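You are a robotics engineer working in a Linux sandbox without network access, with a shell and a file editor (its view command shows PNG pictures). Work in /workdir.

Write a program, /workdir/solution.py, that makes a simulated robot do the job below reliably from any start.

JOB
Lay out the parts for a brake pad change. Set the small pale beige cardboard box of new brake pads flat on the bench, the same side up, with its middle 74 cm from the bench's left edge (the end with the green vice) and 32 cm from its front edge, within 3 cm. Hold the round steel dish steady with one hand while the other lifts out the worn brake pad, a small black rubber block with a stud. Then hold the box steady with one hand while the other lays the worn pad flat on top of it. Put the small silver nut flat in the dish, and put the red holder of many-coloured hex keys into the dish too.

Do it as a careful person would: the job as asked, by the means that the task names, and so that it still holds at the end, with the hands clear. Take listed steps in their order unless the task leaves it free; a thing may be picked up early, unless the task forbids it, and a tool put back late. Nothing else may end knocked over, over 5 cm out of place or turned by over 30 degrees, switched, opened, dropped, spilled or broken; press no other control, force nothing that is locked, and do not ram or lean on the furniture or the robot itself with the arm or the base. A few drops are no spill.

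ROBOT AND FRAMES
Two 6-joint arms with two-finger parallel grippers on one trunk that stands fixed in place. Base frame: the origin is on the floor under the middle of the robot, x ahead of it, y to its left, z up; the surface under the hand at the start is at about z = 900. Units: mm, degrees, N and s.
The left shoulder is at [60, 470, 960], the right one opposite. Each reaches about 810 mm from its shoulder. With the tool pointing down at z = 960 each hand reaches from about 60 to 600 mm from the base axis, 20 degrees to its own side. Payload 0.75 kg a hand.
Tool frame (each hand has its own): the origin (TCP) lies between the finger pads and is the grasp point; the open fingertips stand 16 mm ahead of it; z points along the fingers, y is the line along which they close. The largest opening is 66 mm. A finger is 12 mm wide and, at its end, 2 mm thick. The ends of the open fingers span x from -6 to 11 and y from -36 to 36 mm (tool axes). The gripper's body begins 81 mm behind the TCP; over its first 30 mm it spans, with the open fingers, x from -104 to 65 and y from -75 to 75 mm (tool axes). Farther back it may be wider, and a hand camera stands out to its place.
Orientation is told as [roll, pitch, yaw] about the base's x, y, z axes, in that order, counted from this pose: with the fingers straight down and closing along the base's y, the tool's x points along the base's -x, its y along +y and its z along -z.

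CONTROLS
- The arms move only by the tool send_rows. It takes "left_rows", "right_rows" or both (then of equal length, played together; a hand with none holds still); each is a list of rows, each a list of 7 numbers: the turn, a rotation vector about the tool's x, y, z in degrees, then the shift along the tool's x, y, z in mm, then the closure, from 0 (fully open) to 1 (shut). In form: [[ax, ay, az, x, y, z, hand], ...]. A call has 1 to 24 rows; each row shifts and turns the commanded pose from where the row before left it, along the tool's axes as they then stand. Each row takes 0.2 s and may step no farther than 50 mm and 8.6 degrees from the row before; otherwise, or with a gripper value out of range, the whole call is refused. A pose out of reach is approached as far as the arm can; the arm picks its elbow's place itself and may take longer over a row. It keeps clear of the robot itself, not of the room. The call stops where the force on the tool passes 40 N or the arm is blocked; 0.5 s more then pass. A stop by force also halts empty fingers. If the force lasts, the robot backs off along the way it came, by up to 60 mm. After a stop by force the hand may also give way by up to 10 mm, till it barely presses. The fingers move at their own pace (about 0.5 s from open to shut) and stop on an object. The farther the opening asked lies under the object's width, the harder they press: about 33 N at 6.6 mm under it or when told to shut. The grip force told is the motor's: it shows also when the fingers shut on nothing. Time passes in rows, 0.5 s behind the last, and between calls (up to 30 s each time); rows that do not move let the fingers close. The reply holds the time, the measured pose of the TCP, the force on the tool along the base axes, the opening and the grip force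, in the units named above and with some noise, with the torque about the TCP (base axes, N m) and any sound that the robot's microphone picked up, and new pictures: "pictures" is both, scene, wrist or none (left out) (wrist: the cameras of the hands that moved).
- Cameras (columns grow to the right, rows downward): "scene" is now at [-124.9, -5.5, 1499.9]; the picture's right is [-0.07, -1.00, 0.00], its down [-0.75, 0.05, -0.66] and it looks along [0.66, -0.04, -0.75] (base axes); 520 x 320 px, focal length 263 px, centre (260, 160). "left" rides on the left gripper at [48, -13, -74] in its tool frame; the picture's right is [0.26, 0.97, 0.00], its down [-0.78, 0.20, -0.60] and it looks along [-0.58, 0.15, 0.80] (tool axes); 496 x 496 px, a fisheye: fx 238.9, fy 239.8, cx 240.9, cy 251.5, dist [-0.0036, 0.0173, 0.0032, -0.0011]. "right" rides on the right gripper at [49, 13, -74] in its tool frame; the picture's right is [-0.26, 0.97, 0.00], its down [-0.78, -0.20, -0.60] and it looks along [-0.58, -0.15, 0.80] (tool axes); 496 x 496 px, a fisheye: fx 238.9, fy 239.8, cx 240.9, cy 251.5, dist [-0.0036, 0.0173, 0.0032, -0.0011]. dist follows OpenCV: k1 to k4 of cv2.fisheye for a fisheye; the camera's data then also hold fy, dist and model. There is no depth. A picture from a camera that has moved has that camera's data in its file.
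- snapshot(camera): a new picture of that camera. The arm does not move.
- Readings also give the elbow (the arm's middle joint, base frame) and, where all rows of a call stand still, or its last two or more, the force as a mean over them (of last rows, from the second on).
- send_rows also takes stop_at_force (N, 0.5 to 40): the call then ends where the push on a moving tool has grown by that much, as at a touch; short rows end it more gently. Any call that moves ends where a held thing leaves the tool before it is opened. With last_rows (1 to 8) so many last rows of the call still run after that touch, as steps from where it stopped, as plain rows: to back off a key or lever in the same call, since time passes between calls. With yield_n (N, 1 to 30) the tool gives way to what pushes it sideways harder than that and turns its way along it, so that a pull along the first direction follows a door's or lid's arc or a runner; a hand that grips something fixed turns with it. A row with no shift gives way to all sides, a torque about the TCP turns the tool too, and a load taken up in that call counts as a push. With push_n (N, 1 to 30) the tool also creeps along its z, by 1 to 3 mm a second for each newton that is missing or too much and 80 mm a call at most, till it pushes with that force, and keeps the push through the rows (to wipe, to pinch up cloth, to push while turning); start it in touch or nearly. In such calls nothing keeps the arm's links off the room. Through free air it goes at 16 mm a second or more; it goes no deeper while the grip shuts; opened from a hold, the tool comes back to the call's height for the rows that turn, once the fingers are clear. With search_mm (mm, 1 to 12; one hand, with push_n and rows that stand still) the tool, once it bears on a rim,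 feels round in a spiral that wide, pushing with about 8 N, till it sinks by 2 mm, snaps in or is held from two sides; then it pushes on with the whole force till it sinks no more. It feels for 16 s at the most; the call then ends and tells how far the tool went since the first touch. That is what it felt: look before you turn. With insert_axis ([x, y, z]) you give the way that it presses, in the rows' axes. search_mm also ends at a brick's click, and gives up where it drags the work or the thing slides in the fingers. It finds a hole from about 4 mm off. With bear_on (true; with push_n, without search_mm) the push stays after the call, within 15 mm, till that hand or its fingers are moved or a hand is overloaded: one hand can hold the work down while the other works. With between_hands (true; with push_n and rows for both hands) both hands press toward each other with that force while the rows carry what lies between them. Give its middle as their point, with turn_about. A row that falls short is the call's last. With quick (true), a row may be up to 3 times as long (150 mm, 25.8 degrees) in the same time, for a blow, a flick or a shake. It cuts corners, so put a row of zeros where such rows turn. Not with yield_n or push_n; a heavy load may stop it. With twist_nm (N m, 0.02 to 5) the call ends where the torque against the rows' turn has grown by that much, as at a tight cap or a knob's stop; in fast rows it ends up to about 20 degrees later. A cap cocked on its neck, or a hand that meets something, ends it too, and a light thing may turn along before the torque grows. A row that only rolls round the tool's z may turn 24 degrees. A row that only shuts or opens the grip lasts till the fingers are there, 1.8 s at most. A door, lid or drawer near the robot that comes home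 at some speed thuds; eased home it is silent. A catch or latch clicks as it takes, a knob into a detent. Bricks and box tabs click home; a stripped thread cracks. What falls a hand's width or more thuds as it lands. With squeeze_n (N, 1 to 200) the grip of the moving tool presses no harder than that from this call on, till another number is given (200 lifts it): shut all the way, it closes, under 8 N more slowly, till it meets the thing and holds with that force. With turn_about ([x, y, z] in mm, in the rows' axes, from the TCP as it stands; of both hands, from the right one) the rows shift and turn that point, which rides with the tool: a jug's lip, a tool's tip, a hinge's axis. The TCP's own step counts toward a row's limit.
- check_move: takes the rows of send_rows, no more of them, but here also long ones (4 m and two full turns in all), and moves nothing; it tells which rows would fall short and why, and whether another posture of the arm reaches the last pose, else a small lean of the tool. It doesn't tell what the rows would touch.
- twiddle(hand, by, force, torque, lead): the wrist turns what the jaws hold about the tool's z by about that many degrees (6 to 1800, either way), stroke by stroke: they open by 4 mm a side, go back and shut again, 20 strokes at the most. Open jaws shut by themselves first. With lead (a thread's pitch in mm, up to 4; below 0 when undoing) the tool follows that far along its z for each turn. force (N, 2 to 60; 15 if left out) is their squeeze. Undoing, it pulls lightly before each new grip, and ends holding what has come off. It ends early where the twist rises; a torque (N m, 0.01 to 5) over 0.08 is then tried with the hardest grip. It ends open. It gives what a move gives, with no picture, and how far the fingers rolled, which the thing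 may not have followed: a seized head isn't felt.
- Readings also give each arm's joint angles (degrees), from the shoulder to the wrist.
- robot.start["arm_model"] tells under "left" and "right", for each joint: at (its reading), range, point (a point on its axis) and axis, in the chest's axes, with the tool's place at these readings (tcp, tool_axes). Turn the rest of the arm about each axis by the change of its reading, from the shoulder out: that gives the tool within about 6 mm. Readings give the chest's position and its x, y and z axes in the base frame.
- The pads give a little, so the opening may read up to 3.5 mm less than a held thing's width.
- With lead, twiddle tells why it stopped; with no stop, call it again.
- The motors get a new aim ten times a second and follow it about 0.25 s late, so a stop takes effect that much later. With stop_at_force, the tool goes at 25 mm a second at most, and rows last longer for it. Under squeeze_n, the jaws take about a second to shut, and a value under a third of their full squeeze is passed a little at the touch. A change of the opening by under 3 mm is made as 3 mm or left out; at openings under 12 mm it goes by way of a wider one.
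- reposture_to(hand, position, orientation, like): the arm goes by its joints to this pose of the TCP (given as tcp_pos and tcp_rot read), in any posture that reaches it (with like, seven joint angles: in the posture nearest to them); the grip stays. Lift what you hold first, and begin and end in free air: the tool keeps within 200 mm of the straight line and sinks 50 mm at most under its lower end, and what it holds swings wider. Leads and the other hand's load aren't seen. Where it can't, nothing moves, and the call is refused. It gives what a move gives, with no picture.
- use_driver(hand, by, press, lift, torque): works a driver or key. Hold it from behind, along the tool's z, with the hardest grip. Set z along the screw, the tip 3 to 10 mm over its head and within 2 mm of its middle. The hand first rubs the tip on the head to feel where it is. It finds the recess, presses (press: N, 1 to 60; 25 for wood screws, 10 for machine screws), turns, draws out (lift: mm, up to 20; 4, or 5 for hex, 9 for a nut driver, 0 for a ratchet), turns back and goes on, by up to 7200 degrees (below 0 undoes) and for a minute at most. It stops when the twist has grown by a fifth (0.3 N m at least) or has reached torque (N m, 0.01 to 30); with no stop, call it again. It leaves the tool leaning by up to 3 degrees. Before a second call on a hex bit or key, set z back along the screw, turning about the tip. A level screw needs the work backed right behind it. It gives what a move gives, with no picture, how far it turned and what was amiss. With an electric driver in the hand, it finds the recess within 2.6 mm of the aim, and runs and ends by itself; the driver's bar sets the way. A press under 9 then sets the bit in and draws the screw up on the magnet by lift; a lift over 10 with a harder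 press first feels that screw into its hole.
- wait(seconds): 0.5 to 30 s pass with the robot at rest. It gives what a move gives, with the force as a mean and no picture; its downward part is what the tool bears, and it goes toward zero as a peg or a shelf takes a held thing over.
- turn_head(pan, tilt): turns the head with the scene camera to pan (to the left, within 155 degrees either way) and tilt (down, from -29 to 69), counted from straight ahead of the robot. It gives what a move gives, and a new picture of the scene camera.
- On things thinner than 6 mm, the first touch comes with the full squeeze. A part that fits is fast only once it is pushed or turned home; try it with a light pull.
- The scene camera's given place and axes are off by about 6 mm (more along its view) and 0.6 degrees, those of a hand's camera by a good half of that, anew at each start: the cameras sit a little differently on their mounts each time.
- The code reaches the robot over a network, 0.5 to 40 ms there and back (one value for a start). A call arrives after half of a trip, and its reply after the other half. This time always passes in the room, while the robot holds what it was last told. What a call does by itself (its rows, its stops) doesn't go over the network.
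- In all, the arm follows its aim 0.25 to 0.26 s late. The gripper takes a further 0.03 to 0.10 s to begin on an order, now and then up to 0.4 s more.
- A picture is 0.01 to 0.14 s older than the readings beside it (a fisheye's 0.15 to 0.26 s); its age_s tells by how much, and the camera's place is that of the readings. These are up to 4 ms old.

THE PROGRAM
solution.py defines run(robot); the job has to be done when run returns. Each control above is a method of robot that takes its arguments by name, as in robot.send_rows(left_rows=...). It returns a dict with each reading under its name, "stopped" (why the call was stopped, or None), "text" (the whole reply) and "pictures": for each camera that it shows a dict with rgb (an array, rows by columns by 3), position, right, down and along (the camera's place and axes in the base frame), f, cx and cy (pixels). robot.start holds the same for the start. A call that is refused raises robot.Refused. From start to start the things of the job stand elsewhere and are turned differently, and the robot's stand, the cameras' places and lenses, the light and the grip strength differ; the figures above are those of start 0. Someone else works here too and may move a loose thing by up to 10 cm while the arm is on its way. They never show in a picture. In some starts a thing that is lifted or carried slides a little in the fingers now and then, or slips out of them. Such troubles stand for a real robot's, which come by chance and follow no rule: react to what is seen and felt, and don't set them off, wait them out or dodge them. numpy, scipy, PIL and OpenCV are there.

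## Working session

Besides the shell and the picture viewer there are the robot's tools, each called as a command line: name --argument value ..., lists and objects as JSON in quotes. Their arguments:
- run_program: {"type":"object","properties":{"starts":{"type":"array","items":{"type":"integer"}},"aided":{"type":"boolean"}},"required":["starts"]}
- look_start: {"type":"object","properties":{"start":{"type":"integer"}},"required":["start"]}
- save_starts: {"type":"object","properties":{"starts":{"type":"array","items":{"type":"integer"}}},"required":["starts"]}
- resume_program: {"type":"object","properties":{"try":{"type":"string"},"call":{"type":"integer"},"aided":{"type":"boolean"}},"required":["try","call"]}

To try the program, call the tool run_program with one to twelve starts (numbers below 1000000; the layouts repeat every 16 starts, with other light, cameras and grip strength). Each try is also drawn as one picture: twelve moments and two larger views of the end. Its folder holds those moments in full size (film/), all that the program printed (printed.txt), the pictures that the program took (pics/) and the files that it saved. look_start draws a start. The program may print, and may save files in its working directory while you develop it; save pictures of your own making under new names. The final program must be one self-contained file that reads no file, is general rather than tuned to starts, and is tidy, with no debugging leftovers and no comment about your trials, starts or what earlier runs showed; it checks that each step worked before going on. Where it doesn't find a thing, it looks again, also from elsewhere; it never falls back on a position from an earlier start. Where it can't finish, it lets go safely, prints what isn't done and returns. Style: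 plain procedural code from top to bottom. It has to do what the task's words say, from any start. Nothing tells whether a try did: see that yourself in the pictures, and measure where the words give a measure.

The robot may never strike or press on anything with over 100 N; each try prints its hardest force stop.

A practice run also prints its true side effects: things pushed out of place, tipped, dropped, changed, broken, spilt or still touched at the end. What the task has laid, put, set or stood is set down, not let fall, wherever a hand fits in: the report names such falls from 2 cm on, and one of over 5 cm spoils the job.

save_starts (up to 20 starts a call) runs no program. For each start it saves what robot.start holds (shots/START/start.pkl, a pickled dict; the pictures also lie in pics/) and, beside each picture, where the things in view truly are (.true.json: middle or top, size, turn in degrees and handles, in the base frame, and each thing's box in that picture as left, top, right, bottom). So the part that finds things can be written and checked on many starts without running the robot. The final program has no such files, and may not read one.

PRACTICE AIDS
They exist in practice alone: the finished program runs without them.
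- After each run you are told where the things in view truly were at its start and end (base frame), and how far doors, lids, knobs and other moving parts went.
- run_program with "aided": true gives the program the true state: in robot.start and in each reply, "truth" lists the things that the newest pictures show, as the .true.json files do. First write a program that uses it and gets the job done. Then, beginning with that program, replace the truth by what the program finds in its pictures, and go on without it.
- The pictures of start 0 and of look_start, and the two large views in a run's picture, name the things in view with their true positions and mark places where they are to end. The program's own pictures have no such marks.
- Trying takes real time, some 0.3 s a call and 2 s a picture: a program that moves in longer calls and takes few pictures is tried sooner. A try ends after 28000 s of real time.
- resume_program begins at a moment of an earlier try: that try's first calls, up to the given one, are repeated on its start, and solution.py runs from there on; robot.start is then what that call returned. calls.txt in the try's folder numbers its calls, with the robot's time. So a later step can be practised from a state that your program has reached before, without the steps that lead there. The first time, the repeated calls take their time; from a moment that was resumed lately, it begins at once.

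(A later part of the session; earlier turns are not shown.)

```bash
cd /workdir/dev; cat parts/40_vision.py
```

```text
# ---------------------------------------------------------------- cameras

def new_view(picture):
    u, _, vt = np.linalg.svd(np.column_stack([picture["right"], picture["down"], picture["along"]]))
    rgb = picture["rgb"].astype(np.float32)
    red, green, blue = cv2.split(blur(rgb, 1.0) + 4)
    return SimpleNamespace(
        rgb=rgb, pose=pose(u @ vt, picture["position"]), bend=picture.get("dist"),
        focal=np.array([picture["f"], picture.get("fy", picture["f"])]),
        centre=np.array([picture["cx"], picture["cy"]]),
        wood=(red > 70) & (red > 1.12 * blue) & (green > 0.55 * red) & (green > 1.02 * blue),
        clear=np.ones(rgb.shape[:2], np.float32))


def blur(image, sigma):
    return cv2.GaussianBlur(np.asarray(image, np.float32), (0, 0), sigma)


def bent(view, angle):
    """The fisheye's ratio of picture radius to ray angle."""
    return 1 + angle**2 * np.polyval(view.bend[::-1], angle**2)


def project(view, points):
    local = (np.asarray(points, float) - view.pose[:3, 3]) @ view.pose[:3, :3]
    if view.bend is None:
        scale = 1 / np.maximum(local[..., 2], 1e-3)
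    else:
        radius = np.hypot(local[..., 0], local[..., 1]) + 1e-9
        angle = np.minimum(np.arctan2(radius, local[..., 2]), 1.6)
        scale = angle * bent(view, angle) / radius
    return view.centre + view.focal * local[..., :2] * scale[..., None]


def camera_rays(view, pixels):
    flat = (pixels - view.centre) / view.focal
    if view.bend is not None:
        angle = radius = np.linalg.norm(flat, axis=-1, keepdims=True) + 1e-9
        for _ in range(6):
            angle = radius / bent(view, angle)
        flat = flat * np.tan(angle) / radius
    return np.concatenate([flat, np.ones_like(flat[..., :1])], axis=-1)


def on_bench(camera, rays):
    """Where the rays of a camera with this pose meet the bench top."""
    rays = rays @ camera[:3, :3].T
    return camera[:2, 3] + rays[:, :2] * (BENCH_Z - camera[2, 3]) / rays[:, 2:]


def sample(image, pixels, outside="constant"):
    return map_coordinates(image, [pixels[..., 1], pixels[..., 0]], order=1, mode=outside)


def nudged(camera, by):
    return pose(Rotation.from_rotvec(by[3:], degrees=True).as_matrix() @ camera[:3, :3], camera[:3, 3] + by[:3])


def polish(cost, start, steps):
    """The nearest minimum of `cost`."""
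    simplex = np.vstack([start, start + np.diag(steps)])
    return minimize(cost, start, method="Nelder-Mead", options=dict(initial_simplex=simplex, xatol=0.05, fatol=1e9)).x


def grid(*axes):
    return np.stack(np.meshgrid(*axes, indexing="ij"), axis=-1).reshape(-1, len(axes))


def camera_mount(hand, picture):
    """The camera's pose on the tool, from where the open fingertips show in its picture."""
    view = new_view(picture)
    view.pose = np.linalg.inv(hand.reading) @ view.pose
    points, ways = [], []
    for side in (1, -1):
        for start, end in FINGERTIP_EDGES * [1, side, 1]:
            points += [start + part * (end - start) for part in np.linspace(0.15, 0.85, 7)]
            ways += [side * (end - start) / np.linalg.norm(end - start)] * 7
    points, ways = np.array(points), np.array(ways)
    light = blur(np.minimum(view.rgb[..., 0], 170), 1.0)

    def contrast(shift, gap):
        at = project(view, points - shift[..., None, :])
        along = project(view, points + ways - shift[..., None, :]) - at
        out = gap * along[..., ::-1] * [1, -1] / np.linalg.norm(along, axis=-1, keepdims=True)
        return (sample(light, at + out) - sample(light, at - out)).mean(axis=-1)

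    shifts = grid(*[np.arange(-10.5, 10.6, 1.5)] * 3)
    shift = polish(lambda shift: -contrast(shift, 1.5), shifts[np.argmax(contrast(shifts, 3.5))], [1, 1, 1])
    return shifted(view.pose, shift)


def unhidden(view, hand):
    """Mask of the pixels that neither the lens's rim nor the hand's own fingers take up."""
    mask = cv2.circle(np.zeros(view.rgb.shape[:2], np.uint8), tuple(view.centre.astype(int)), 255, 1, -1)
    tool = view.pose @ np.linalg.inv(hand.mount)
    for side in (1, -1):
        corners = (FINGER + [0, hand.width / 2, 0]) * [1, side, 1]
        mixes = np.linspace(0, 1, 5)[:, None, None, None]
        pixels = project(view, apply(tool, (corners[:, None] * mixes + corners * (1 - mixes)).reshape(-1, 3)))
        cv2.fillConvexPoly(mask, cv2.convexHull(pixels.astype(np.int32)), 0)
    return cv2.erode(mask, np.ones((5, 5), np.uint8)).astype(np.float32)


# ---------------------------------------------------------------- the map of the bench

@functools.lru_cache(8)
def map_points(z=BENCH_Z):
    xs, ys = (MAP_CORNER[k] + MAP_STEP * np.arange(MAP_SHAPE[k]) for k in (0, 1))
    return grid(xs, ys, [z]).reshape(*MAP_SHAPE, 3)


def from_above(view, images, z=BENCH_Z):
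    """The view's `images` laid on the level z, and how sharp each cell is (1 at 1 mm a pixel)."""
    points = map_points(z)
    pixels = project(view, points).astype(np.float32)
    height = view.pose[2, 3] - z
    sharp = height * view.focal[0] / ((points - view.pose[:3, 3])**2).sum(axis=-1)
    laid = [cv2.remap(np.asarray(image, np.float32), pixels, None, cv2.INTER_LINEAR) for image in (*images, view.clear)]
    return *laid[:-1], (laid[-1] * sharp).astype(np.float32)


def grain_of(view):
    """The wood's grain seen from above, free of shading, and how much each cell counts."""
    light = np.log(view.rgb.mean(axis=2) + 20)
    light = blur(light, max(0.3, 0.5 * MAP_STEP * view.focal[0] / (view.pose[2, 3] - BENCH_Z)))
    light, wood, sharp = from_above(view, [light, cv2.erode(view.wood.astype(np.uint8), np.ones((5, 5), np.uint8))])
    known = (wood > 0.99) & (sharp > (0.11 if view.bend is None else 0.25))
    fine, broad = (blur(light * known, mm / MAP_STEP) / (blur(known, mm / MAP_STEP) + 1e-4) for mm in (2, 9))
    return np.clip((fine - broad) * known, -0.08, 0.08), known * sharp**3


def blend(layers):
    weight = sum(weight for _, weight in layers)
    return sum(image * weight for image, weight in layers) / (weight + 1e-9), weight


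def match_grain(view, seen, other, reach):
    """Rays of `view` through patches of its grain `seen`, and where these lie in the grain `other`."""
    half, reach = round(24 / MAP_STEP), round(reach / MAP_STEP)
    cover = [cv2.blur((weight > 0).astype(np.float32), (2 * half + 1,) * 2) for _, weight in (seen, other)]
    padded = np.pad(other[0], reach)
    pairs = []
    for i, j in np.argwhere(((cover[0] > 0.85) & (cover[1] > 0.7))[half:-half:13, half:-half:13]) * 13 + half:
        patch = seen[0][i - half:i + half + 1, j - half:j + half + 1]
        around = padded[i - half:i + half + 1 + 2 * reach, j - half:j + half + 1 + 2 * reach]
        likeness = cv2.matchTemplate(around, patch, cv2.TM_CCOEFF_NORMED)
        _, best, _, (b, a) = cv2.minMaxLoc(likeness)
        if best > 0.45 and 0 < min(a, b) and max(a, b) < 2 * reach:
            rest = [(low - high) / (2 * (low + high - 2 * best) - 1e-9)
                    for low, _, high in (likeness[a - 1:a + 2, b], likeness[a, b - 1:b + 2])]
            pairs.append([[i, j], [i + a - reach + rest[0], j + b - reach + rest[1]]])
    places = MAP_CORNER + MAP_STEP * np.reshape(pairs, (-1, 2, 2))
    return rays_to(view, places[:, 0]), places[:, 1]


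def rays_to(view, places):
    local = (np.column_stack([places, np.full(len(places), BENCH_Z)]) - view.pose[:3, 3]) @ view.pose[:3, :3]
    return local / np.linalg.norm(local, axis=1, keepdims=True)


def locate(view, grain, reaches):
    """Correct the view's pose by the map. False, and no change, if the two do not match."""
    guess, by = view.pose, np.zeros(6)
    for reach in reaches:
        rays, places = match_grain(view, grain_of(view), grain, reach)

        def errors(by):
            return np.append(on_bench(nudged(guess, by), rays) - places, by / [15, 15, 15, 6, 6, 6])

        for scale in (10, 3, 1):
            by = least_squares(errors, by, loss="cauchy", f_scale=min(scale, reach / 4)).x
        view.pose = nudged(guess, by)
    agreeing = (np.linalg.norm(on_bench(view.pose, rays) - places, axis=1) < 2).sum()
    if agreeing < max(15, 0.4 * len(rays)):
        view.pose = guess
    return view.pose is not guess


def adjust(views, told):
    """Bring the views into line with each other and, on the whole, with their `told` poses."""
    grains = [grain_of(view) for view in views]
    ties = []
    for a, b in itertools.combinations(range(len(views)), 2):
        rays, places = match_grain(views[a], grains[a], grains[b], 9)
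        rays, places = (each[::len(rays) // 80 + 1] for each in (rays, places))
        sharp = min(1.0, 330 / max(views[k].pose[2, 3] - BENCH_Z for k in (a, b)))
        ties.append((a, rays, b, rays_to(views[b], places), sharp))
    doubts = [[6, 6, 6, 0.6, 0.6, 0.6] if view.bend is None else [8, 8, 8, 4, 4, 4] for view in views]

    def errors(by):
        cameras = [nudged(view.pose, each) for view, each in zip(views, by.reshape(-1, 6))]
        size = np.mean([camera[2, 3] - BENCH_Z for camera in cameras]) / np.mean([T[2, 3] - BENCH_Z for T in told])
        gaps = np.concatenate([(on_bench(cameras[a], rays) - on_bench(cameras[b], others)).ravel() * sharp / size
                               for a, rays, b, others, sharp in ties])
        strays = [np.append(C[:3, 3] - T[:3, 3], Rotation.from_matrix(C[:3, :3] @ T[:3, :3].T).as_rotvec(degrees=True))
                  for C, T in zip(cameras, told)]
        return np.append(np.sign(gaps) * np.sqrt(np.log1p(gaps**2)), np.divide(strays, doubts))

    by = least_squares(errors, np.zeros(6 * len(views)), max_nfev=15).x
    for view, each in zip(views, by.reshape(-1, 6)):
        view.pose = nudged(view.pose, each)


def map_bench(head_views, hand_views):
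    """Give the views their true poses, and hand back those for which that worked."""
    told = {id(view): view.pose for view in head_views + hand_views}
    first = grain_of(head_views[0])
    head_views = head_views[:1] + [view for view in head_views[1:] if locate(view, first, (24, 9))]
    rough = blend([grain_of(view) for view in head_views])
    hand_views = [view for view in hand_views if locate(view, rough, (54, 15, 9))]
    adjust(head_views + hand_views, [told[id(view)] for view in head_views + hand_views])
    return head_views, hand_views


def find_edge(views, angles):
    """The bench's edge whose outward normal is one of `angles`: that angle, and its offset along the normal."""
    wood, weight = blend([(wood, sharp * (sharp > 0.25))
                          for wood, sharp in (from_above(view, [view.wood]) for view in views)])
    points, wood = map_points()[weight > 0], wood[weight > 0]
    found = []
    for angle in angles:
        far = points @ heading(angle)
        cell = ((far - far.min()) / 2).astype(int)
        count = np.bincount(cell)
        share = np.bincount(cell, wood) / (count + 1e-9)
        drop = (share[:-4] - share[4:]) * np.minimum(count[:-4], count[4:])
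        step = np.convolve(drop, [1, 2, 3, 2, 1], "same") / 9
        found.append((step.max(), angle, far.min() + 2 * np.argmax(step) + 5))
    strength, angle, offset = max(found)
    if strength < 30:
        raise Trouble("the bench's edges do not show")
    return angle, offset
```

```bash
cd /workdir/dev; cat parts/50_find.py
```

```text
# ---------------------------------------------------------------- finding the things

def new_thing(kind, x, y, z, yaw):
    """A thing of this kind, with the middle of its underside at x, y, z."""
    return SimpleNamespace(kind=kind, pose=pose(turn("z", yaw), [x, y, z]), place=np.array([x, y, z]), yaw=yaw)


def tints(view):
    """Log brightness, and how much greener and bluer each pixel is than wood that is as bright."""
    red, green, blue = cv2.split(np.log(blur(view.rgb, 0.8) + 6).astype(float))
    bench = view.wood & (view.clear > 0)
    levels = red[bench][::9]
    found = [red]
    for tint in (green - red, blue - red):
        usual = np.ones(len(levels), bool)
        for _ in range(4):
            curve = np.polyfit(levels[usual], tint[bench][::9][usual], 2)
            off = abs(tint[bench][::9] - np.polyval(curve, levels))
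            usual = off < 3 * np.median(off)
        found.append(tint - np.polyval(curve, np.clip(red, *np.percentile(levels, [1, 99.9]))))
    return found


def cue(view, kind):
    """A picture in which this kind of thing is brighter, by 1 or more, than what lies around it."""
    light, green, blue = view.tints
    if kind == "box":
        return np.clip(np.minimum(green, 0.45 - np.maximum(green, 0.6 * abs(blue))) / 0.05, -0.5, 4)
    if kind == "keys":
        return np.clip((-green - 0.15) / 0.2, 0, 4)
    if kind == "pad":
        return (blur(light, 25) - light) / 0.3
    return blue / 0.1


def footprint(kind):
    length, width, _ = SIZE[kind]
    if kind in STEEL:
        return np.array([heading(angle) for angle in range(0, 360, 6 if kind == "dish" else 20)]) * length / 2
    return np.array([[1, 1, 0], [-1, 1, 0], [-1, -1, 0], [1, -1, 0]]) * [length, width, 0] / 2


def outlines(kind, spots, eye):
    """Points around the silhouette that the thing shows to `eye`, for each x, y, z, yaw of `spots`.

    The sides of steel things mirror the bench, so only their tops count.
    """
    corners, (length, _, height) = footprint(kind), SIZE[kind]
    start = np.einsum("hij,nj->hni", turn("z", spots[:, 3:]).reshape(-1, 3, 3), corners) + spots[:, None, :3]
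    side = np.roll(start, -1, axis=1) - start
    facing = (np.cross(side, eye - start)[..., 2] < 0) & (kind not in STEEL)
    rise = np.where(facing, 0.0, height)[..., None] * [0, 0, 1]
    points, ways = [], []
    for k, span in enumerate(np.linalg.norm(side[0], axis=1)):
        pieces = [(start[:, k] + rise[:, k], side[:, k], span)]
        if kind not in STEEL:
            pieces.append((start[:, k] + rise[:, k - 1], rise[:, k] - rise[:, k - 1], height))
        for first, way, span in pieces:
            count = max(1, round(2 * span / math.sqrt(length)))
            points += [first + way * (n + 0.5) / count for n in range(count)]
            ways += [way / count] * count
    return np.stack(points, axis=1), np.stack(ways, axis=1)


def likeness(kind, spots, views, cues, gap):
    """How well the silhouette stands out, from -1 to 1, at each of `spots`; `gap` mm to each side are compared."""
    total, weight, whole = 0.0, 0.0, 0.0
    for view, image in zip(views, cues):
        points, ways = outlines(kind, spots, view.pose[:3, 3])
        at = project(view, points)
        along = project(view, points + ways) - at
        span = np.linalg.norm(along, axis=-1) + 1e-9
        pixel = view.focal[0] / np.linalg.norm(points - view.pose[:3, 3], axis=-1)
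        out = along[..., ::-1] * [-1, 1] * (np.maximum(gap * pixel, 1.3) / span)[..., None]
        seen = span * pixel**2 * sample(view.clear, at + out) * sample(view.clear, at - out)
        total += (seen * np.tanh(sample(image, at - out) - sample(image, at + out))).sum(axis=1)
        weight += seen.sum(axis=1)
        whole = np.maximum(whole, (span * pixel**2).sum(axis=1))
    return total / np.maximum(weight, 0.6 * whole)


def likely_spots(kind, views, cues, z, allowed):
    """Rough places and turns at which the cues, seen from above, have the thing's outline."""
    length, _, height = SIZE[kind]
    level, soft = (z + height, 1.0) if kind in STEEL else (z + 0.7 * height, 0.1 * height)
    layers = []
    for view, image in zip(views, cues):
        image, sharp = from_above(view, [image], level)
        if kind == "keys":
            image = cv2.morphologyEx(image, cv2.MORPH_CLOSE, cv2.getStructuringElement(cv2.MORPH_ELLIPSE, (29, 29)))
        slope = np.array(np.gradient(blur(image, soft))) * 2.5 * soft
        slope *= cv2.erode(np.uint8(sharp > 0.2), np.ones((5, 5))) / np.sqrt(1 + (slope**2).sum(axis=0))
        layers.append((slope, sharp**3))
    slope, _ = blend(layers)
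    inflow = -np.float32(np.gradient(slope[0], axis=0) + np.gradient(slope[1], axis=1))
    half = round(0.6 * length / MAP_STEP) + 2
    yaws = [0] if kind in STEEL else np.arange(0, 180, 10)
    fits = []
    for yaw in yaws:
        corners = (footprint(kind) @ turn("z", yaw).T)[:, 1::-1] / MAP_STEP + half
        inside = cv2.fillConvexPoly(np.zeros((2 * half + 1,) * 2, np.float32), np.int32(corners.round()), 1)
        fits.append(cv2.filter2D(inflow, -1, inside))
    best = np.where(allowed, np.max(fits, axis=0), 0)
    peaks = (best > 0) & (best == cv2.dilate(best, np.ones((15, 15))))
    spots = np.column_stack([map_points(z)[peaks], np.take(yaws, np.argmax(fits, axis=0)[peaks])])
    return spots[np.argsort(-best[peaks])[:25 if kind == "nut" else 5]]


def fit(kind, spot, views, cues):
    """The spot near `spot`, on its level, at which the silhouette stands out best."""
    step = 1.0 if kind in STEEL else SIZE[kind][2] / 6
    around = np.arange(-3, 4) * step
    spots = spot + grid(around, around, [0], [0] if kind in STEEL else [-10, -5, 0, 5, 10])
    spot = spots[np.argmax(likeness(kind, spots, views, cues, max(step, 2)))]
    for gap in (2.5, 0.8) if step > 2 else (0.8,):
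        flat = polish(lambda at: -likeness(kind, np.insert(at, 2, spot[2])[None], views, cues, gap)[0],
                      spot[[0, 1, 3]], [gap + 1, gap + 1, 5])
        spot = np.insert(flat, 2, spot[2])
    return spot * [1, 1, 1, kind not in STEEL]


def nut_marks(spot, views):
    """From 0 to 1: how far the spot has a dark hole and wood around it, and is not part of something long."""
    ring = np.array([heading(angle) for angle in range(0, 360, 15)])
    top = spot[:3] + [0, 0, SIZE["nut"][2]]
    marks, weights = [], []
    for view in views:
        light, green, blue = view.tints
        middle, face, beside = (project(view, top + radius * ring) for radius in (2.0, 6.3, 15.0))
        hole = np.tanh((sample(light, face) - sample(light, middle)) / 0.2).mean()
        bare = np.mean((abs(sample(green, beside)) < 0.12) & (abs(sample(blue, beside)) < 0.22))
        grey = sample(blue, beside) / max(sample(blue, face).mean(), 0.05)
        through = max(np.minimum(grey, np.roll(grey, steps)).max() for steps in (10, 11, 12))
        marks.append(np.clip([0.6 + 0.6 * hole, (bare / 0.7)**2, (0.75 - through) / 0.35], 0, 1).prod())
        seen = sample(view.clear, beside).mean() * sample(view.clear, face).mean()
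        weights.append(seen / np.linalg.norm(top - view.pose[:3, 3])**4 + 1e-20)
    return np.average(marks, weights=weights)


def rated(kind, spot, views, cues):
    """The best spot near `spot`, with its score in front."""
    spot = fit(kind, spot, views, cues)
    score = likeness(kind, spot[None], views, cues, 1.5)[0]
    return (score * nut_marks(spot, views) if kind == "nut" else score, *spot)


def ground(w, place):
    """The level on which a small thing at this place would lie."""
    dish, box = w.things.get("dish"), w.things.get("box")
    if dish and apart(place, dish.place) < DISH_FLOOR_RADIUS:
        return BENCH_Z + DISH_FLOOR
    if box and distance_to(box, np.array([place[0], place[1], BENCH_Z + 1])) < 0:
        return BENCH_Z + SIZE["box"][2]
    return BENCH_Z


def find(w, kind, views, near=None, within=160.0):
    """The thing of this kind, if the views show it; with `near`, only close to that place."""
    def allowed(points):
        on_top = (points @ w.inward > w.front + 8) & (points[..., 0] < WORK_DEPTH) & (abs(points[..., 1]) < 560)
        return on_top if near is None else on_top & (np.linalg.norm(points[..., :2] - near[:2], axis=-1) < within)

    cues = [cue(view, kind) for view in views]
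    found = []
    for rise in LEVELS[kind]:
        spots = likely_spots(kind, views, cues, BENCH_Z + rise, allowed(map_points()))
        if kind in ("pad", "nut", "keys"):
            spots = [spot for spot in spots if ground(w, spot) == spot[2]]
        if kind == "nut":
            spots = sorted(spots, key=lambda spot: -nut_marks(spot, views))[:6]
        found += [rated(kind, spot, views, cues) for spot in spots]
    w.found = sorted(found, reverse=True)
    score, *spot = max((each for each in found if allowed(np.array(each[1:4]))), default=(0,))
    return new_thing(kind, *spot) if score > LEAST_LIKENESS[kind] else None


def recognise(thing, view):
    """The thing as the view shows it, if it is within a few millimetres of where it is thought to be."""
    score, *spot = rated(thing.kind, np.append(thing.place, thing.yaw), [view], [cue(view, thing.kind)])
    return new_thing(thing.kind, *spot) if score > SURE_LIKENESS[thing.kind] else None


def without_things(view, things):
    """Keep the things out of what counts as the bench's grain in this view."""
    wood = view.wood.astype(np.uint8)
    for thing in things:
        corners = footprint(thing.kind) * 1.1
        corners = np.concatenate([corners * part + np.roll(corners, 1, axis=0) * (1 - part) + [0, 0, rise]
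                                  for part in (0.25, 0.5, 0.75, 1) for rise in (0, SIZE[thing.kind][2])])
        cv2.fillConvexPoly(wood, cv2.convexHull(np.int32(project(view, apply(thing.pose, corners)))), 0)
    view.wood = wood > 0
```

```bash
cd /workdir/dev; cat parts/60_plan.py
```

```text
# ---------------------------------------------------------------- choosing how to take hold

def lattice(*ranges, spacing=14):
    return grid(*[np.linspace(low, high, math.ceil((high - low) / spacing) + 1) for low, high in ranges])


def gripper_points(opening):
    finger = np.concatenate([FINGER[:4] + part * (FINGER[4:] - FINGER[:4]) for part in np.linspace(0, 1, 10)])
    finger = finger + [0, opening / 2, 0]
    return np.concatenate([finger, finger * [1, -1, 1], *[lattice(*block) for block in GRIPPER_BLOCKS]])


def thing_points(kind):
    length, width, height = SIZE[kind]
    return lattice((-length / 2, length / 2), (-width / 2, width / 2), (0, height), spacing=8)


def distance_to(thing, points):
    """How far the points are from the thing; of the dish, only the wall counts."""
    local = apply(np.linalg.inv(thing.pose), points)
    size = np.array(SIZE[thing.kind])
    if thing.kind == "dish":
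        foot, wall = np.array([DISH_FLOOR_RADIUS + 1, DISH_FLOOR]), np.array([12.5, 27.0])
        off = np.stack([np.hypot(local[..., 0], local[..., 1]), local[..., 2]], axis=-1) - foot
        return np.linalg.norm(off - np.clip(off @ wall / (wall @ wall), -0.5, 1)[..., None] * wall, axis=-1) - 1.5
    beyond = abs(local - [0, 0, size[2] / 2]) - size / 2
    return np.linalg.norm(np.maximum(beyond, 0), axis=-1) + np.minimum(beyond.max(axis=-1), 0)


def clearance(w, points, ignored):
    gaps = [distance_to(thing, points).min(axis=-1) for kind, thing in w.things.items() if kind not in ignored]
    return np.min(gaps, axis=0)


def crowding(gap, wanted):
    return max(0.0, wanted - gap)**2 / wanted + 50 * (gap < 0.15 * wanted)


def awkwardness(w, hand, T, points, ignored):
    """What speaks against this pose: a long reach, a joint near its limit, something close to the gripper."""
    far = stretch(hand.name, T)
    if far > LONGEST_STRETCH:
        return math.inf
    _, _, _, roll, bend, twist = joints(hand.name, T)
    if not (25 < bend < 120 and abs(roll) < 100 and abs(twist) < 155):
        return math.inf
    body, points = points[:, 2] < -20, apply(T, points)
    cost = max(0.0, far - 560)**2 / 100 + (abs(twist) / 90)**2 + crowding(clearance(w, points, ignored), 14)
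    cost += crowding(points[body, 2].min() - BENCH_Z, 18)
    return cost + crowding(WORK_DEPTH + 30 - points[:, 0].max(), 30)


def grip_pose(kind, place, azimuth, tilt, offset):
    """The tool around a thing that lies along `azimuth`, `offset` short of its middle."""
    height = GRIP[kind][0] + 4.5 * math.sin(math.radians(tilt))
    return hand_pose(place - offset * heading(azimuth) + [0, 0, height], azimuth, tilt)


def targets(w, kind):
    """Where the thing may be set down: its place, the way it lies there, and what speaks against that."""
    box, dish = w.things["box"], w.things["dish"]
    floor = dish.place + [0, 0, DISH_FLOOR]
    if kind == "box":
        return [(w.goal, azimuth, abs(wrap(azimuth - 90, 180)) / 10) for azimuth in range(0, 360, 5)]
    if kind == "pad":
        right = heading(wrap(box.yaw + 90, 180) - 90)
        return [(box.place + shift * right + [0, 0, SIZE["box"][2]], azimuth,
                 abs(wrap(azimuth - box.yaw, 180)) / 15 + abs(shift - 15) / 5)
                for shift in (15, 20, 25) for azimuth in range(0, 180, 5)]
    if kind == "nut":
        across = bearing(SHOULDER["right"], floor) + 90
        return [(floor + 41 * heading(side), azimuth, abs(wrap(side - across, 180)) / 15)
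                for side in range(0, 360, 30) for azimuth in range(0, 360, 20)]
    body = thing_points(kind)
    gaps = {azimuth: distance_to(w.things["nut"], apply(pose(turn("z", azimuth), floor), body)).min()
            for azimuth in range(0, 360, 5)}
    return [(floor, azimuth, crowding(gap, 14)) for azimuth, gap in gaps.items()]


def plan_set_down(w, hand, kind, tilt, offset, places):
    """The cheapest cost, tool pose and place for setting down a thing that is held so."""
    points = gripper_points(min(SIZE[kind][1] + RELEASE_GAP, FULL_OPENING))
    ignored = [kind, "box"] if kind == "pad" else [kind]
    best = (math.inf, None, None)
    for lean in (0, 4, 8, 12) if kind == "pad" else (0,):
        for place, azimuth, cost in sorted(places, key=lambda each: each[2]):
            if cost + lean < best[0]:
                T = grip_pose(kind, place, azimuth, tilt + lean, offset)
                cost += lean + awkwardness(w, hand, T, points, ignored)
                best = min(best, (cost, T, place), key=lambda each: each[0])
    return best


def plan_grip(w, kind):
    """The best way to take the thing, with a view to setting it down."""
    thing, (_, opening, squeeze, tilts, offsets) = w.things[kind], GRIP[kind]
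    azimuths = range(0, 360, 15) if kind == "nut" else (thing.yaw, thing.yaw + 180)
    points, places = gripper_points(opening), targets(w, kind)
    ignored = [kind, "box"] if thing.place[2] > BENCH_Z + DISH_FLOOR else [kind]
    plans = []
    for name, tilt, offset in itertools.product(["right"] if kind == "pad" else SIDE, tilts, offsets):
        hand = w.hands[name]
        poses = [grip_pose(kind, thing.place, azimuth, tilt, offset) for azimuth in azimuths]
        costs = [awkwardness(w, hand, T, points, ignored) for T in poses]
        cost = min(costs) + offset / 6 + abs(tilt - 20) / 15
        if cost < min([plan.cost for plan in plans], default=math.inf):
            cost += plan_set_down(w, hand, kind, tilt, offset, places)[0]
            plans.append(SimpleNamespace(
                cost=cost, hand=hand, kind=kind, opening=opening, squeeze=squeeze, tilt=tilt, offset=offset,
                grip=np.linalg.inv(thing.pose) @ poses[int(np.argmin(costs))]))
    return cheapest(plans, kind)


def plan_hold(w, kind, work):
    """The best way for the left hand to steady the dish or the box while the right one is at the pose `work`."""
    thing, hand = w.things[kind], w.hands["left"]
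    if kind == "dish":
        opening, squeeze = 34.0, 8
        poses = [hand_pose(thing.place + 69 * heading(side) + [0, 0, 31], side + 180, 25, roll)
                 for side in range(60, 220, 10) for roll in (90, -90)]
    else:
        opening, squeeze = FULL_OPENING, 12
        along = wrap(thing.yaw + 90, 180) - 90
        poses = [grip_pose(kind, thing.place, along, tilt, 40) for tilt in range(25, 50, 4)]
    points = gripper_points(opening)
    other = cKDTree(np.concatenate([apply(raised(work, lift), gripper_points(30)) for lift in (0, 25, 50)]))
    plans = [SimpleNamespace(
        cost=awkwardness(w, hand, T, points, [kind, "pad"]) + crowding(other.query(apply(T, points))[0].min(), 60),
        hand=hand, kind=kind, opening=opening, squeeze=squeeze, grip=np.linalg.inv(thing.pose) @ T) for T in poses]
    return cheapest(plans, kind)


def cheapest(plans, kind):
    best = min(plans, key=lambda plan: plan.cost, default=None)
    if best is None or best.cost > 150:
        raise Trouble(f"no hand can get at the {kind}")
    return best


# ---------------------------------------------------------------- ways across the bench

def within_reach(hand, T):
    """The pose, drawn toward the shoulder if it is too far."""
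    wrist = T[:3, 3] - WRIST_TO_TCP * T[:3, 2] - SHOULDER[hand.name]
    most = math.sqrt((LONGEST_STRETCH + 1)**2 - wrist[2]**2)
    return shifted(T, wrist * [1, 1, 0] * min(0.0, most / math.hypot(*wrist[:2]) - 1))


def way_across(hand, A, B, bulge=0.0):
    """Poses from A to B that turn the hand the way its wrist allows; `bulge` bends the way sideways."""
    def twist(T):
        ahead = bearing(SHOULDER[hand.name], T[:3, 3])
        return ahead + wrap(bearing([0, 0], T[:2, 1]) - 90 - ahead)

    spin = twist(B) - twist(A)
    lean = Rotation.from_matrix(A[:3, :3].T @ turn("z", -spin) @ B[:3, :3]).as_rotvec()
    start, end = apply(A, TIP), apply(B, TIP)
    aside = bulge * heading(bearing(start, end) + 90)
    count = math.ceil(max((np.linalg.norm(end - start) + abs(bulge)) / 12, abs(spin) / 5, 1))
    way = []
    for part in np.linspace(0, 1, count + 1):
        axes = turn("z", spin * part) @ A[:3, :3] @ Rotation.from_rotvec(lean * part).as_matrix()
        way.append(pose(axes, start + (end - start) * part + aside * math.sin(math.pi * part) - axes @ TIP))
    return way


def low_way(w, hand, goal):
    """A way for what the hand holds to just above `goal`: as low as the things on the bench allow."""
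    kind, start = hand.load.kind, true_pose(hand)
    load = apply(np.linalg.inv(hand.load.grip), thing_points(kind))
    points = np.concatenate([gripper_points(hand.width), load])
    choices = []
    for bulge in (0, 50, -50, 100, -100):
        way = way_across(hand, start, goal, bulge)
        heights = []
        for T in way:
            cloud = apply(T, load)
            under = cloud[:, 2].min()
            levels = np.arange(ground(w, cloud.mean(axis=0)) + CARRY_HEIGHT, BENCH_Z + 90, 4)
            clouds = apply(T, points) + (levels - under)[:, None, None] * [0, 0, 1]
            clear = np.append(clearance(w, clouds, [kind])[:-1] > 11, True)
            heights.append(T[2, 3] + levels[np.argmax(clear)] - under)
        heights = [max(heights[max(0, k - 2):k + 3]) for k in range(len(way))]
        way = [raised(T, height - T[2, 3]) for T, height in zip(way, heights)]
        off_bench = any(apply(T, TIP) @ w.inward < min(w.front + 50, apply(start, TIP) @ w.inward - 1) for T in way)
        too_far = any(stretch(hand.name, T) > LONGEST_STRETCH for T in way)
        cost = np.mean(heights) + abs(bulge) / 25 + (1000 if bulge and (off_bench or too_far) else 0)
        choices.append((cost, [within_reach(hand, T) for T in way]))
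    return min(choices, key=lambda each: each[0])[1]
```

```bash
cd /workdir/dev; cat parts/70_steps.py; cat logwrap.py; cat lib.py
```

```text
# ---------------------------------------------------------------- looking

def hand_picture(w, hand):
    take_all_readings(w, w.robot.wait(seconds=0.5))
    view = new_view(w.robot.snapshot(camera=hand.name)["pictures"][hand.name])
    view.pose = true_pose(hand) @ hand.mount
    view.clear = unhidden(view, hand)
    view.tints = tints(view)
    return view


def learn_offset(hand, reading, view):
    tool = view.pose @ np.linalg.inv(hand.mount)
    hand.off_axes, hand.off_place = reading[:3, :3].T @ tool[:3, :3], tool[:3, 3] - reading[:3, 3]
    hand.fixed_at = reading


def look(w, hand):
    """A picture of the hand's camera. It also sets right where the hand is thought to be."""
    view = hand_picture(w, hand)
    if hand.load:
        w.things[hand.load.kind] = held_thing(hand)
    without_things(view, w.things.values())
    fresh = (np.linalg.norm(hand.reading[:3, 3] - hand.fixed_at[:3, 3]) < 70
             and angle_between(hand.reading, hand.fixed_at) < 15)
    if locate(view, w.grain, (9,) if fresh else (36, 12, 6)):
        learn_offset(hand, hand.reading, view)
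    return view


def survey(w):
    """Map the bench, measure its edges, and find the things."""
    for hand in w.hands.values():
        hand.mount = camera_mount(hand, w.robot.start["pictures"][hand.name])
    for hand in w.hands.values():
        park(w, hand, 550)
    head_views = [new_view(w.robot.turn_head(pan=pan, tilt=50)["pictures"]["scene"]) for pan in (-5, 25)]
    hand_views, last = [], {}
    for hand in w.hands.values():
        for tip, azimuth, tilt in SURVEY[hand.name]:
            travel(w, hand, hand_pose(tip, azimuth, tilt))
            hand_views.append(hand_picture(w, hand))
            last[hand.name] = (hand.reading, hand_views[-1])
        park(w, hand)
    head_views, hand_views = map_bench(head_views, hand_views)
    for name, (reading, view) in last.items():
        learn_offset(w.hands[name], reading, view)

    outward, front = find_edge(hand_views, 180 + np.arange(-8, 8.1, 0.25))
    leftward, left = find_edge(hand_views, [outward - 90])
    w.inward, w.front = -heading(outward), -front
    w.goal = w.inward * (w.front + GOAL_FROM_FRONT) + heading(leftward) * (left - GOAL_FROM_LEFT) + [0, 0, BENCH_Z]

    for kind in ("dish", "box", "keys", "pad", "nut"):
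        thing = find(w, kind, hand_views, w.things["dish"].place if kind == "pad" else None, 60)
        if thing:
            w.things[kind] = thing
        elif kind == "dish":
            w.things[kind] = search(w, kind, hand_views)
    for view in head_views + hand_views:
        without_things(view, w.things.values())
    w.grain = blend([grain_of(view) for view in head_views + hand_views])


def search(w, kind, views=()):
    """Look for the thing from one place after another, the nearest to where it last was first."""
    last = w.things.pop(kind, None)
    near = last.place if last else w.goal
    free = [hand for hand in w.hands.values() if hand.closure == 0 or not (hand.load or hand.steadies)]
    posts = [(hand, hand_pose((x, SIDE[hand.name] * y, 1040), -SIDE[hand.name] * azimuth, tilt))
             for hand in free for x, y, azimuth, tilt in SEARCH_POSTS]
    for hand, T in sorted(posts, key=lambda post: apart(near, apply(post[1], [0, 0, 150]))):
        make_room(w, hand)
        set_opening(w, hand, FULL_OPENING)
        travel(w, hand, T)
        thing = find(w, kind, [look(w, hand)])
        if thing:
            return thing
    raise Trouble(f"the {kind} is nowhere to be seen")


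def update(w, kind, view):
    """Note where the view shows the thing. False if it does not show it."""
    old = w.things[kind]
    new = recognise(old, view) or find(w, kind, [view], old.place)
    if new:
        w.things[kind] = new_thing(kind, *new.place, old.yaw + wrap(new.yaw - old.yaw, 180))
    return new is not None


# ---------------------------------------------------------------- handling

def travel(w, hand, T):
    """Take the empty hand to T, above all the things."""
    ends = [raised(end, max(0.0, TRAVEL_Z - apply(end, TIP)[2])) for end in (true_pose(hand), T)]
    way = [within_reach(hand, each) for each in way_across(hand, *ends)[::3] + [ends[1], T]]
    for _ in range(3):
        if drive(w, hand, way, 40):
            return
        nearest = min(range(len(way)), key=lambda k: np.linalg.norm(miss(hand, way[k])))
        way = way[nearest:]
    raise Trouble(f"the {hand.name} arm is held up")


def park(w, hand, aside=430):
    travel(w, hand, hand_pose((300, SIDE[hand.name] * aside, 1090)))


def make_room(w, hand):
    """Park the other hand, unless it has something to hold."""
    for other in w.hands.values():
        if other is not hand and not (other.load or other.steadies) and abs(other.reading[1, 3]) < 400:
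            park(w, other)


def held_thing(hand):
    T = true_pose(hand) @ np.linalg.inv(hand.load.grip)
    return new_thing(hand.load.kind, *T[:3, 3], bearing([0, 0], T[:2, 0]))


def close_in(w, plan):
    """Bring the open fingers around the thing, looking at each stage. False if it is not where it was."""
    hand, kind = plan.hand, plan.kind
    make_room(w, hand)
    planned = w.things[kind]
    T = planned.pose @ plan.grip
    over = planned.place[2] + SIZE[kind][2] - apply(T, TIP)[2]
    travel(w, hand, within_reach(hand, raised(T, over + 50)))
    set_opening(w, hand, plan.opening)
    for lift in (over + 14, 3, None):
        seen = update(w, kind, look(w, hand))
        if not seen and lift is not None:
            rise(w, hand)
            if not update(w, kind, look(w, hand)):
                w.things[kind] = search(w, kind)
            return False
        thing = w.things[kind]
        if apart(thing.place, planned.place) > 12 or abs(thing.yaw - planned.yaw) > 8:
            rise(w, hand)
            return False
        T = thing.pose @ plan.grip
        if lift is not None:
            settle(w, hand, within_reach(hand, raised(T, lift)))
    if np.linalg.norm(miss(hand, T)[:2]) > 2.5:
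        settle(w, hand, raised(T, 3))
    drive(w, hand, [raised(T, -2.5 if kind in ("pad", "nut") else 0)], 4, touching=True)
    return True


def rise(w, hand, by=55):
    top = min(by, TRAVEL_Z - apply(true_pose(hand), TIP)[2])
    if top > 0:
        drive(w, hand, [within_reach(hand, raised(true_pose(hand), lift)) for lift in (top / 4, top / 2, top)], 10)


def holds(hand, kind):
    """Whether the fingers are as far apart as the thing is wide."""
    return hand.width < 8 if kind == "dish" else -5 < hand.width - SIZE[kind][1] < 4


def let_go(w, hand, opening=None):
    set_opening(w, hand, opening or hand.width + RELEASE_GAP)
    hand.load = hand.steadies = None
    rise(w, hand)


def take_hold(w, kind, work=None):
    """Grip the thing: to lift it or, with the other hand's pose `work` given, to steady it."""
    for _ in range(8):
        if kind not in w.things:
            w.things[kind] = search(w, kind)
        plan = plan_grip(w, kind) if work is None else plan_hold(w, kind, work)
        if close_in(w, plan):
            set_opening(w, plan.hand, 0, plan.squeeze)
            if holds(plan.hand, kind):
                return plan
            let_go(w, plan.hand, plan.opening)
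    raise Trouble(f"the {kind} could not be gripped")


def carry(w, hand, T):
    """Carry the load to just above the pose T. False if it slips out on the way."""
    for _ in range(4):
        arrived = drive(w, hand, low_way(w, hand, T), 14)
        w.things[hand.load.kind] = held_thing(hand)
        if arrived and holds(hand, hand.load.kind):
            return True
        set_opening(w, hand, 0, hand.load.squeeze)
        if not holds(hand, hand.load.kind):
            return False
    raise Trouble(f"the {hand.name} arm is held up")


def set_down(w, hand):
    """Carry the load to its place and lower it till it stands. False if it slips out before that."""
    plan, kind = hand.load, hand.load.kind
    _, T, place = plan_set_down(w, hand, kind, plan.tilt, plan.offset, targets(w, kind))
    if T is None:
        raise Trouble(f"the place for the {kind} is out of reach")
    if not carry(w, hand, T):
        return False
    view = look(w, hand)
    base = {"pad": "box", "nut": "dish", "keys": "dish"}.get(kind)
    if base:
        before = w.things[base].place
        update(w, base, view)
        place = place + w.things[base].place - before
    seen = recognise(held_thing(hand), view)
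    if seen:
        plan.grip = np.linalg.inv(seen.pose) @ true_pose(hand)
    T = shifted(T, (place - (T @ np.linalg.inv(plan.grip))[:3, 3]) * [1, 1, 0])
    settle(w, hand, within_reach(hand, raised(T, -miss(hand, T)[2] * -1)))
    settle(w, hand, raised(T, 9))
    if not holds(hand, kind):
        return False
    drive(w, hand, [raised(T, -5)], 3, touching=True)
    w.things[kind] = new_thing(kind, *held_thing(hand).place[:2], place[2], held_thing(hand).yaw)
    return holds(hand, kind)


def pick_up(w, kind):
    plan = take_hold(w, kind)
    plan.hand.load = plan
    return plan.hand


def steady(w, kind, work):
    hand = take_hold(w, kind, work).hand
    hand.steadies = kind
    return hand


def check(w, hand, kind):
    """After letting go, see where the thing has come to lie."""
    thing = w.things[kind]
    w.things[kind] = new_thing(kind, *thing.place[:2], thing.place[2], thing.yaw)
    set_opening(w, hand, FULL_OPENING)
    return update(w, kind, look(w, hand))


# ---------------------------------------------------------------- the job

def place_box(w):
    for _ in range(5):
        hand = pick_up(w, "box")
        set_down(w, hand)
        let_go(w, hand)
        if check(w, hand, "box") and apart(w.things["box"].place, w.goal) < 9:
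            return
    raise Trouble("the box does not come to lie at its place")


def waiting_pose(w, hand):
    """Where the right hand can keep the pad, out of the dish, while the left goes over to the box."""
    plan, dish = hand.load, w.things["dish"]
    points = np.concatenate([gripper_points(hand.width), apply(np.linalg.inv(plan.grip), thing_points("pad"))])
    poses = [(grip_pose("pad", dish.place + far * heading(side) + [0, 0, CARRY_HEIGHT], azimuth, plan.tilt, plan.offset),
              abs(side) / 30 + far / 20)
             for side in range(-150, -9, 20) for far in (115, 135) for azimuth in (50, 70, 90)]
    return min(poses, key=lambda each: each[1] + awkwardness(w, hand, each[0], points, ["pad"]))[0]


def move_pad(w):
    left = w.hands["left"]
    for _ in range(5):
        steady(w, "dish", w.things["pad"].pose @ plan_grip(w, "pad").grip)
        hand = pick_up(w, "pad")
        carry(w, hand, waiting_pose(w, hand))
        let_go(w, left, 34)
        steady(w, "box", plan_set_down(w, hand, "pad", hand.load.tilt, hand.load.offset, targets(w, "pad"))[1])
        set_down(w, hand)
        let_go(w, hand)
        let_go(w, left)
        check(w, hand, "pad")
        return


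def put_in_dish(w, kind):
    hand = pick_up(w, kind)
    set_down(w, hand)
    let_go(w, hand)
    check(w, hand, kind)


def run(robot):
    w = SimpleNamespace(robot=robot, hands={name: new_hand(name, robot.start) for name in SIDE}, things={})
    survey(w)
    place_box(w)
    move_pad(w)
    put_in_dish(w, "nut")
    put_in_dish(w, "keys")
    for hand in w.hands.values():
        park(w, hand)


import pickle as _pickle, time as _time, traceback as _tb
np.set_printoptions(suppress=True,linewidth=200,precision=1)
_NAME={'box':'brake pad box','dish':'steel parts dish','pad':'worn brake block','nut':'nut','keys':'hex key set'}
_out=open('trace.txt','w'); _depth=[0]; _L=[None]; _truth={}; _views=[]
def _p(*a): print(f'{len(_L[0].log)-1:4d}','  '*_depth[0],*a,file=_out,flush=True)
class _Log:
    def __init__(s,robot):
        s._r=robot; s.start=robot.start; s.Refused=robot.Refused; s.log=[('start',{},robot.start)]
    def __getattr__(s,n):
        f=getattr(s._r,n)
        def g(**kw):
            r=f(**kw); s.log.append((n,kw,r))
            if r.get('pictures') and r.get('truth'):
                _truth.clear()
                for t in r['truth']: _truth[t['name']]=t
            if r.get('stopped'): _p('!! STOP',n,r['stopped'][:200])
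            for l in r['text'].split('\n'):
                if 'as far as' in l or 'sound' in l or 'heard' in l: _p('!!',l[:260])
            return r
        return g
def _desc(t):
    if t is None: return 'None'
    s='%s %.1f %.1f %.1f yaw %.1f'%(t.kind,*t.place,t.yaw); q=_truth.get(_NAME[t.kind])
    if q: s+=' | true %s yaw %s tilt %s z %s'%(q['centre'][:2],q['yaw'],q.get('tilt'),q.get('foot_top_z'))
    return s
def _tip(T):
    z=T[:3,2]; return '%s az %.0f tilt %.0f tw %.0f'%(apply(T,TIP),math.degrees(math.atan2(z[1],z[0])),math.degrees(math.acos(-z[2])),bearing([0,0],T[:2,1])-90)
def _wrap(name,pre=None,post=None):
    if name not in globals(): return
    f=globals()[name]
    def g(*a,**k):
        if pre: _p(name,pre(*a,**k)); _depth[0]+=1
        n=len(_L[0].log); t=_time.process_time()
        try: r=f(*a,**k)
        finally:
            if pre: _depth[0]-=1
        if post:
            s=post(r,len(_L[0].log)-n,*a,**k); t=_time.process_time()-t
            if s is not None: _p(name,'->',s,'(%.0fs)'%t if t>2.5 else '')
        return r
    globals()[name]=g
_sc=[0]
_wrap('rated',None,lambda r,n,*a:_sc.__setitem__(0,r[0]))
_wrap('recognise',None,lambda r,n,t,*a:'%.2f %s'%(_sc[0],_desc(r) if r else 'no '+_desc(t)))
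_wrap('find',None,lambda r,n,w,kind,*a,**k:'%s %s %s'%(kind,np.round([x[0]*100 for x in w.found[:3]]),_desc(r)))
_loc=[0]
_wrap('locate',None,lambda r,n,*a:_loc.__setitem__(0,r))
def _looked(v,n,w,h):
    _views.append((len(_L[0].log)-1,h.name,v.pose,h.mount,h.width,dict(w.things),dict(_truth)))
    return '%s %s off %s %s tip %s'%(h.name,'' if _loc[0] else 'NOT LOCATED',h.off_place,Rotation.from_matrix(h.off_axes).as_rotvec(degrees=True),apply(true_pose(h),TIP))
_wrap('look',None,_looked)
_wrap('settle',None,lambda r,n,w,h,T:'%d calls miss %s stretch %.0f'%(n,miss(h,T),stretch(h.name,T)))
_wrap('drive',None,lambda r,n,w,h,path,*a,**k:'touch miss %s F %s'%(miss(h,path[-1]),_L[0].log[-1][2][h.name+'_contact_force']) if k.get('touching') else None)
_wrap('set_opening',None,lambda r,n,w,h,width,*a:'%s %.0f: %.1f force %s'%(h.name,width,h.width,_L[0].log[-1][2].get(h.name+'_grip_force')) if n else None)
for _n in ('plan_grip','plan_hold'): _wrap(_n,None,lambda r,n,w,kind,*a:'%s %s cost %.1f %s offset %s'%(kind,r.hand.name,r.cost,_tip(w.things[kind].pose@r.grip),getattr(r,'offset','')))
_wrap('carry',lambda w,h,T:_tip(T),lambda r,n,w,h,T:'%s width %.1f tip %s'%(r,h.width,apply(true_pose(h),TIP)))
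_wrap('map_bench',None,lambda r,n,*a:'%d %d'%(len(r[0]),len(r[1])))
_wrap('find_edge',None,lambda r,n,*a:np.array(r))
_wrap('survey',lambda w:'',lambda r,n,w:'goal %s'%w.goal)
_wrap('close_in',lambda w,p:p.kind,lambda r,n,*a:None if r else 'False')
_wrap('set_down',lambda w,h,*a:h.load.kind,lambda r,n,*a:r)
_wrap('let_go',lambda w,h,*a:h.name)
_wrap('search',lambda w,k,*a:k)
_wrap('check',lambda w,h,k,*a:k,lambda r,n,*a:r)
_w=[None]
_wrap('take_all_readings',None,lambda r,n,w,*a:_w.__setitem__(0,w))
_run=run
def run(robot):
    L=_L[0]=_Log(robot)
    try: _run(L)
    except BaseException: _p(_tb.format_exc()); raise
    finally:
        _pickle.dump(L.log,open('log.pkl','wb'))
        w=_w[0]; _pickle.dump((_views,getattr(w,'grain',None),getattr(w,'inward',None),getattr(w,'front',None)),open('views.pkl','wb'))
        _out.close()
import glob, pickle
_src=''.join(open(f).read() for f in sorted(glob.glob('/workdir/dev/parts/*.py')))
exec(compile(_src,'solution','exec'))
np.set_printoptions(suppress=True,linewidth=200,precision=2)
def load(run): return pickle.load(open(f'/workdir/runs/{run}/log.pkl','rb'))
```

run_program --starts '[0]' --aided true

```text
start 0: the program crashed; ended at 232 s after 96 calls; force stops 0; side effects: parts dish is still touched; picture: runs/010_start0/film.png
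truly, at the start (base frame, mm): brake pad box middle [390.0, 223.0, 916.0], turned -90.0 degrees; service bench top top [680.0, -100.0, 900.0], turned -90.0 degrees; steel parts dish middle [420.0, -20.0, 921.0], turned -90.0 degrees; worn brake block middle [430.0, -20.0, 919.0], turned -90.0 degrees; nut middle [504.0, 166.0, 904.0], turned 13.0 degrees; hex key set middle [502.0, -220.0, 914.0], turned 77.0 degrees; sponge middle [350.0, -500.0, 916.0]
truly, at the end (base frame, mm): brake pad box middle [554.0, 65.0, 916.0], turned -74.0 degrees; service bench top top [680.0, -100.0, 900.0], turned -90.0 degrees; steel parts dish middle [420.0, -20.0, 923.0], turned -91.0 degrees; worn brake block middle [430.0, -19.0, 921.0], turned -91.0 degrees; nut middle [504.0, 166.0, 904.0], turned 13.0 degrees; hex key set middle [502.0, -220.0, 914.0], turned 77.0 degrees; measuring cup middle [740.0, 180.0, 925.0], turned -90.0 degrees; inflator hose middle [655.0, -285.0, 907.0]; tyre lever middle [771.0, -90.0, 905.0], turned -15.0 degrees; battery charger middle [788.0, 40.0, 924.0], turned -90.0 degrees; inflator chuck middle [577.0, -386.0, 911.0], turned 90.0 degrees; spare drill battery middle [812.0, 40.0, 969.0], turned -90.0 degrees; cleaner time dial middle [733.0, 300.0, 943.0], turned to -50.0 degrees (shut -50.0, open 50.0); small sprocket middle [580.0, 430.0, 901.0], turned -90.0 degrees; tyre inflator middle [830.0, -236.0, 978.0], turned -90.0 degrees; cleaner start key middle [739.0, 365.0, 943.0], slid to -0.0 (shut 0.0, open 2.0)
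truly, parts that move: gauge zero key slides from 0 (shut) to 2 (open) mm: -0 at the start, -0 to -0 on the way, -0 at the end; vice jaw slides from 0 (shut) to 70 (open) mm: 44 at the start, 44 to 44 on the way, 44 at the end; cleaner start key slides from 0 (shut) to 2 (open) mm: -0 at the start, -0 to -0 on the way, -0 at the end; cleaner time dial turns from -50 (shut) to 50 (open) degrees: -50 at the start, -50 to -50 on the way, -50 at the end; inflator start key slides from 0 (shut) to 2 (open) mm: -0 at the start, -0 to -0 on the way, -0 at the end; inflator plus key slides from 0 (shut) to 2 (open) mm: -0 at the start, -0 to -0 on the way, -0 at the end; inflator minus key slides from 0 (shut) to 2 (open) mm: -0 at the start, -0 to -0 on the way, -0 at the end; spare drill battery release button slides from 0 (shut) to 3 (open) mm: -0 at the start, -0 to -0 on the way, -0 at the end
Traceback (most recent call last):
  File "solution.py", line 1241, in run
    try: _run(L)
         ~~~~^^^
  File "solution.py", line 1165, in run
    move_pad(w)
    ~~~~~~~~^^^
  File "solution.py", line 1143, in move_pad
    hand = pick_up(w, "pad")
  File "solution.py", line 1098, in pick_up
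    plan = take_hold(w, kind)
  File "solution.py", line 1048, in take_hold
    plan = plan_grip(w, kind) if work is None else plan_hold(w, kind, work)
           ~~~~~~~~~^^^^^^^^^
  File "solution.py", line 1205, in g
    try: r=f(*a,**k)
           ~^^^^^^^^
  File "solution.py", line 796, in plan_grip
    return cheapest(plans, kind)
  File "solution.py", line 821, in cheapest
    raise Trouble(f"no hand can get at the {kind}")
<run_path>.Trouble: no hand can get at the pad
```

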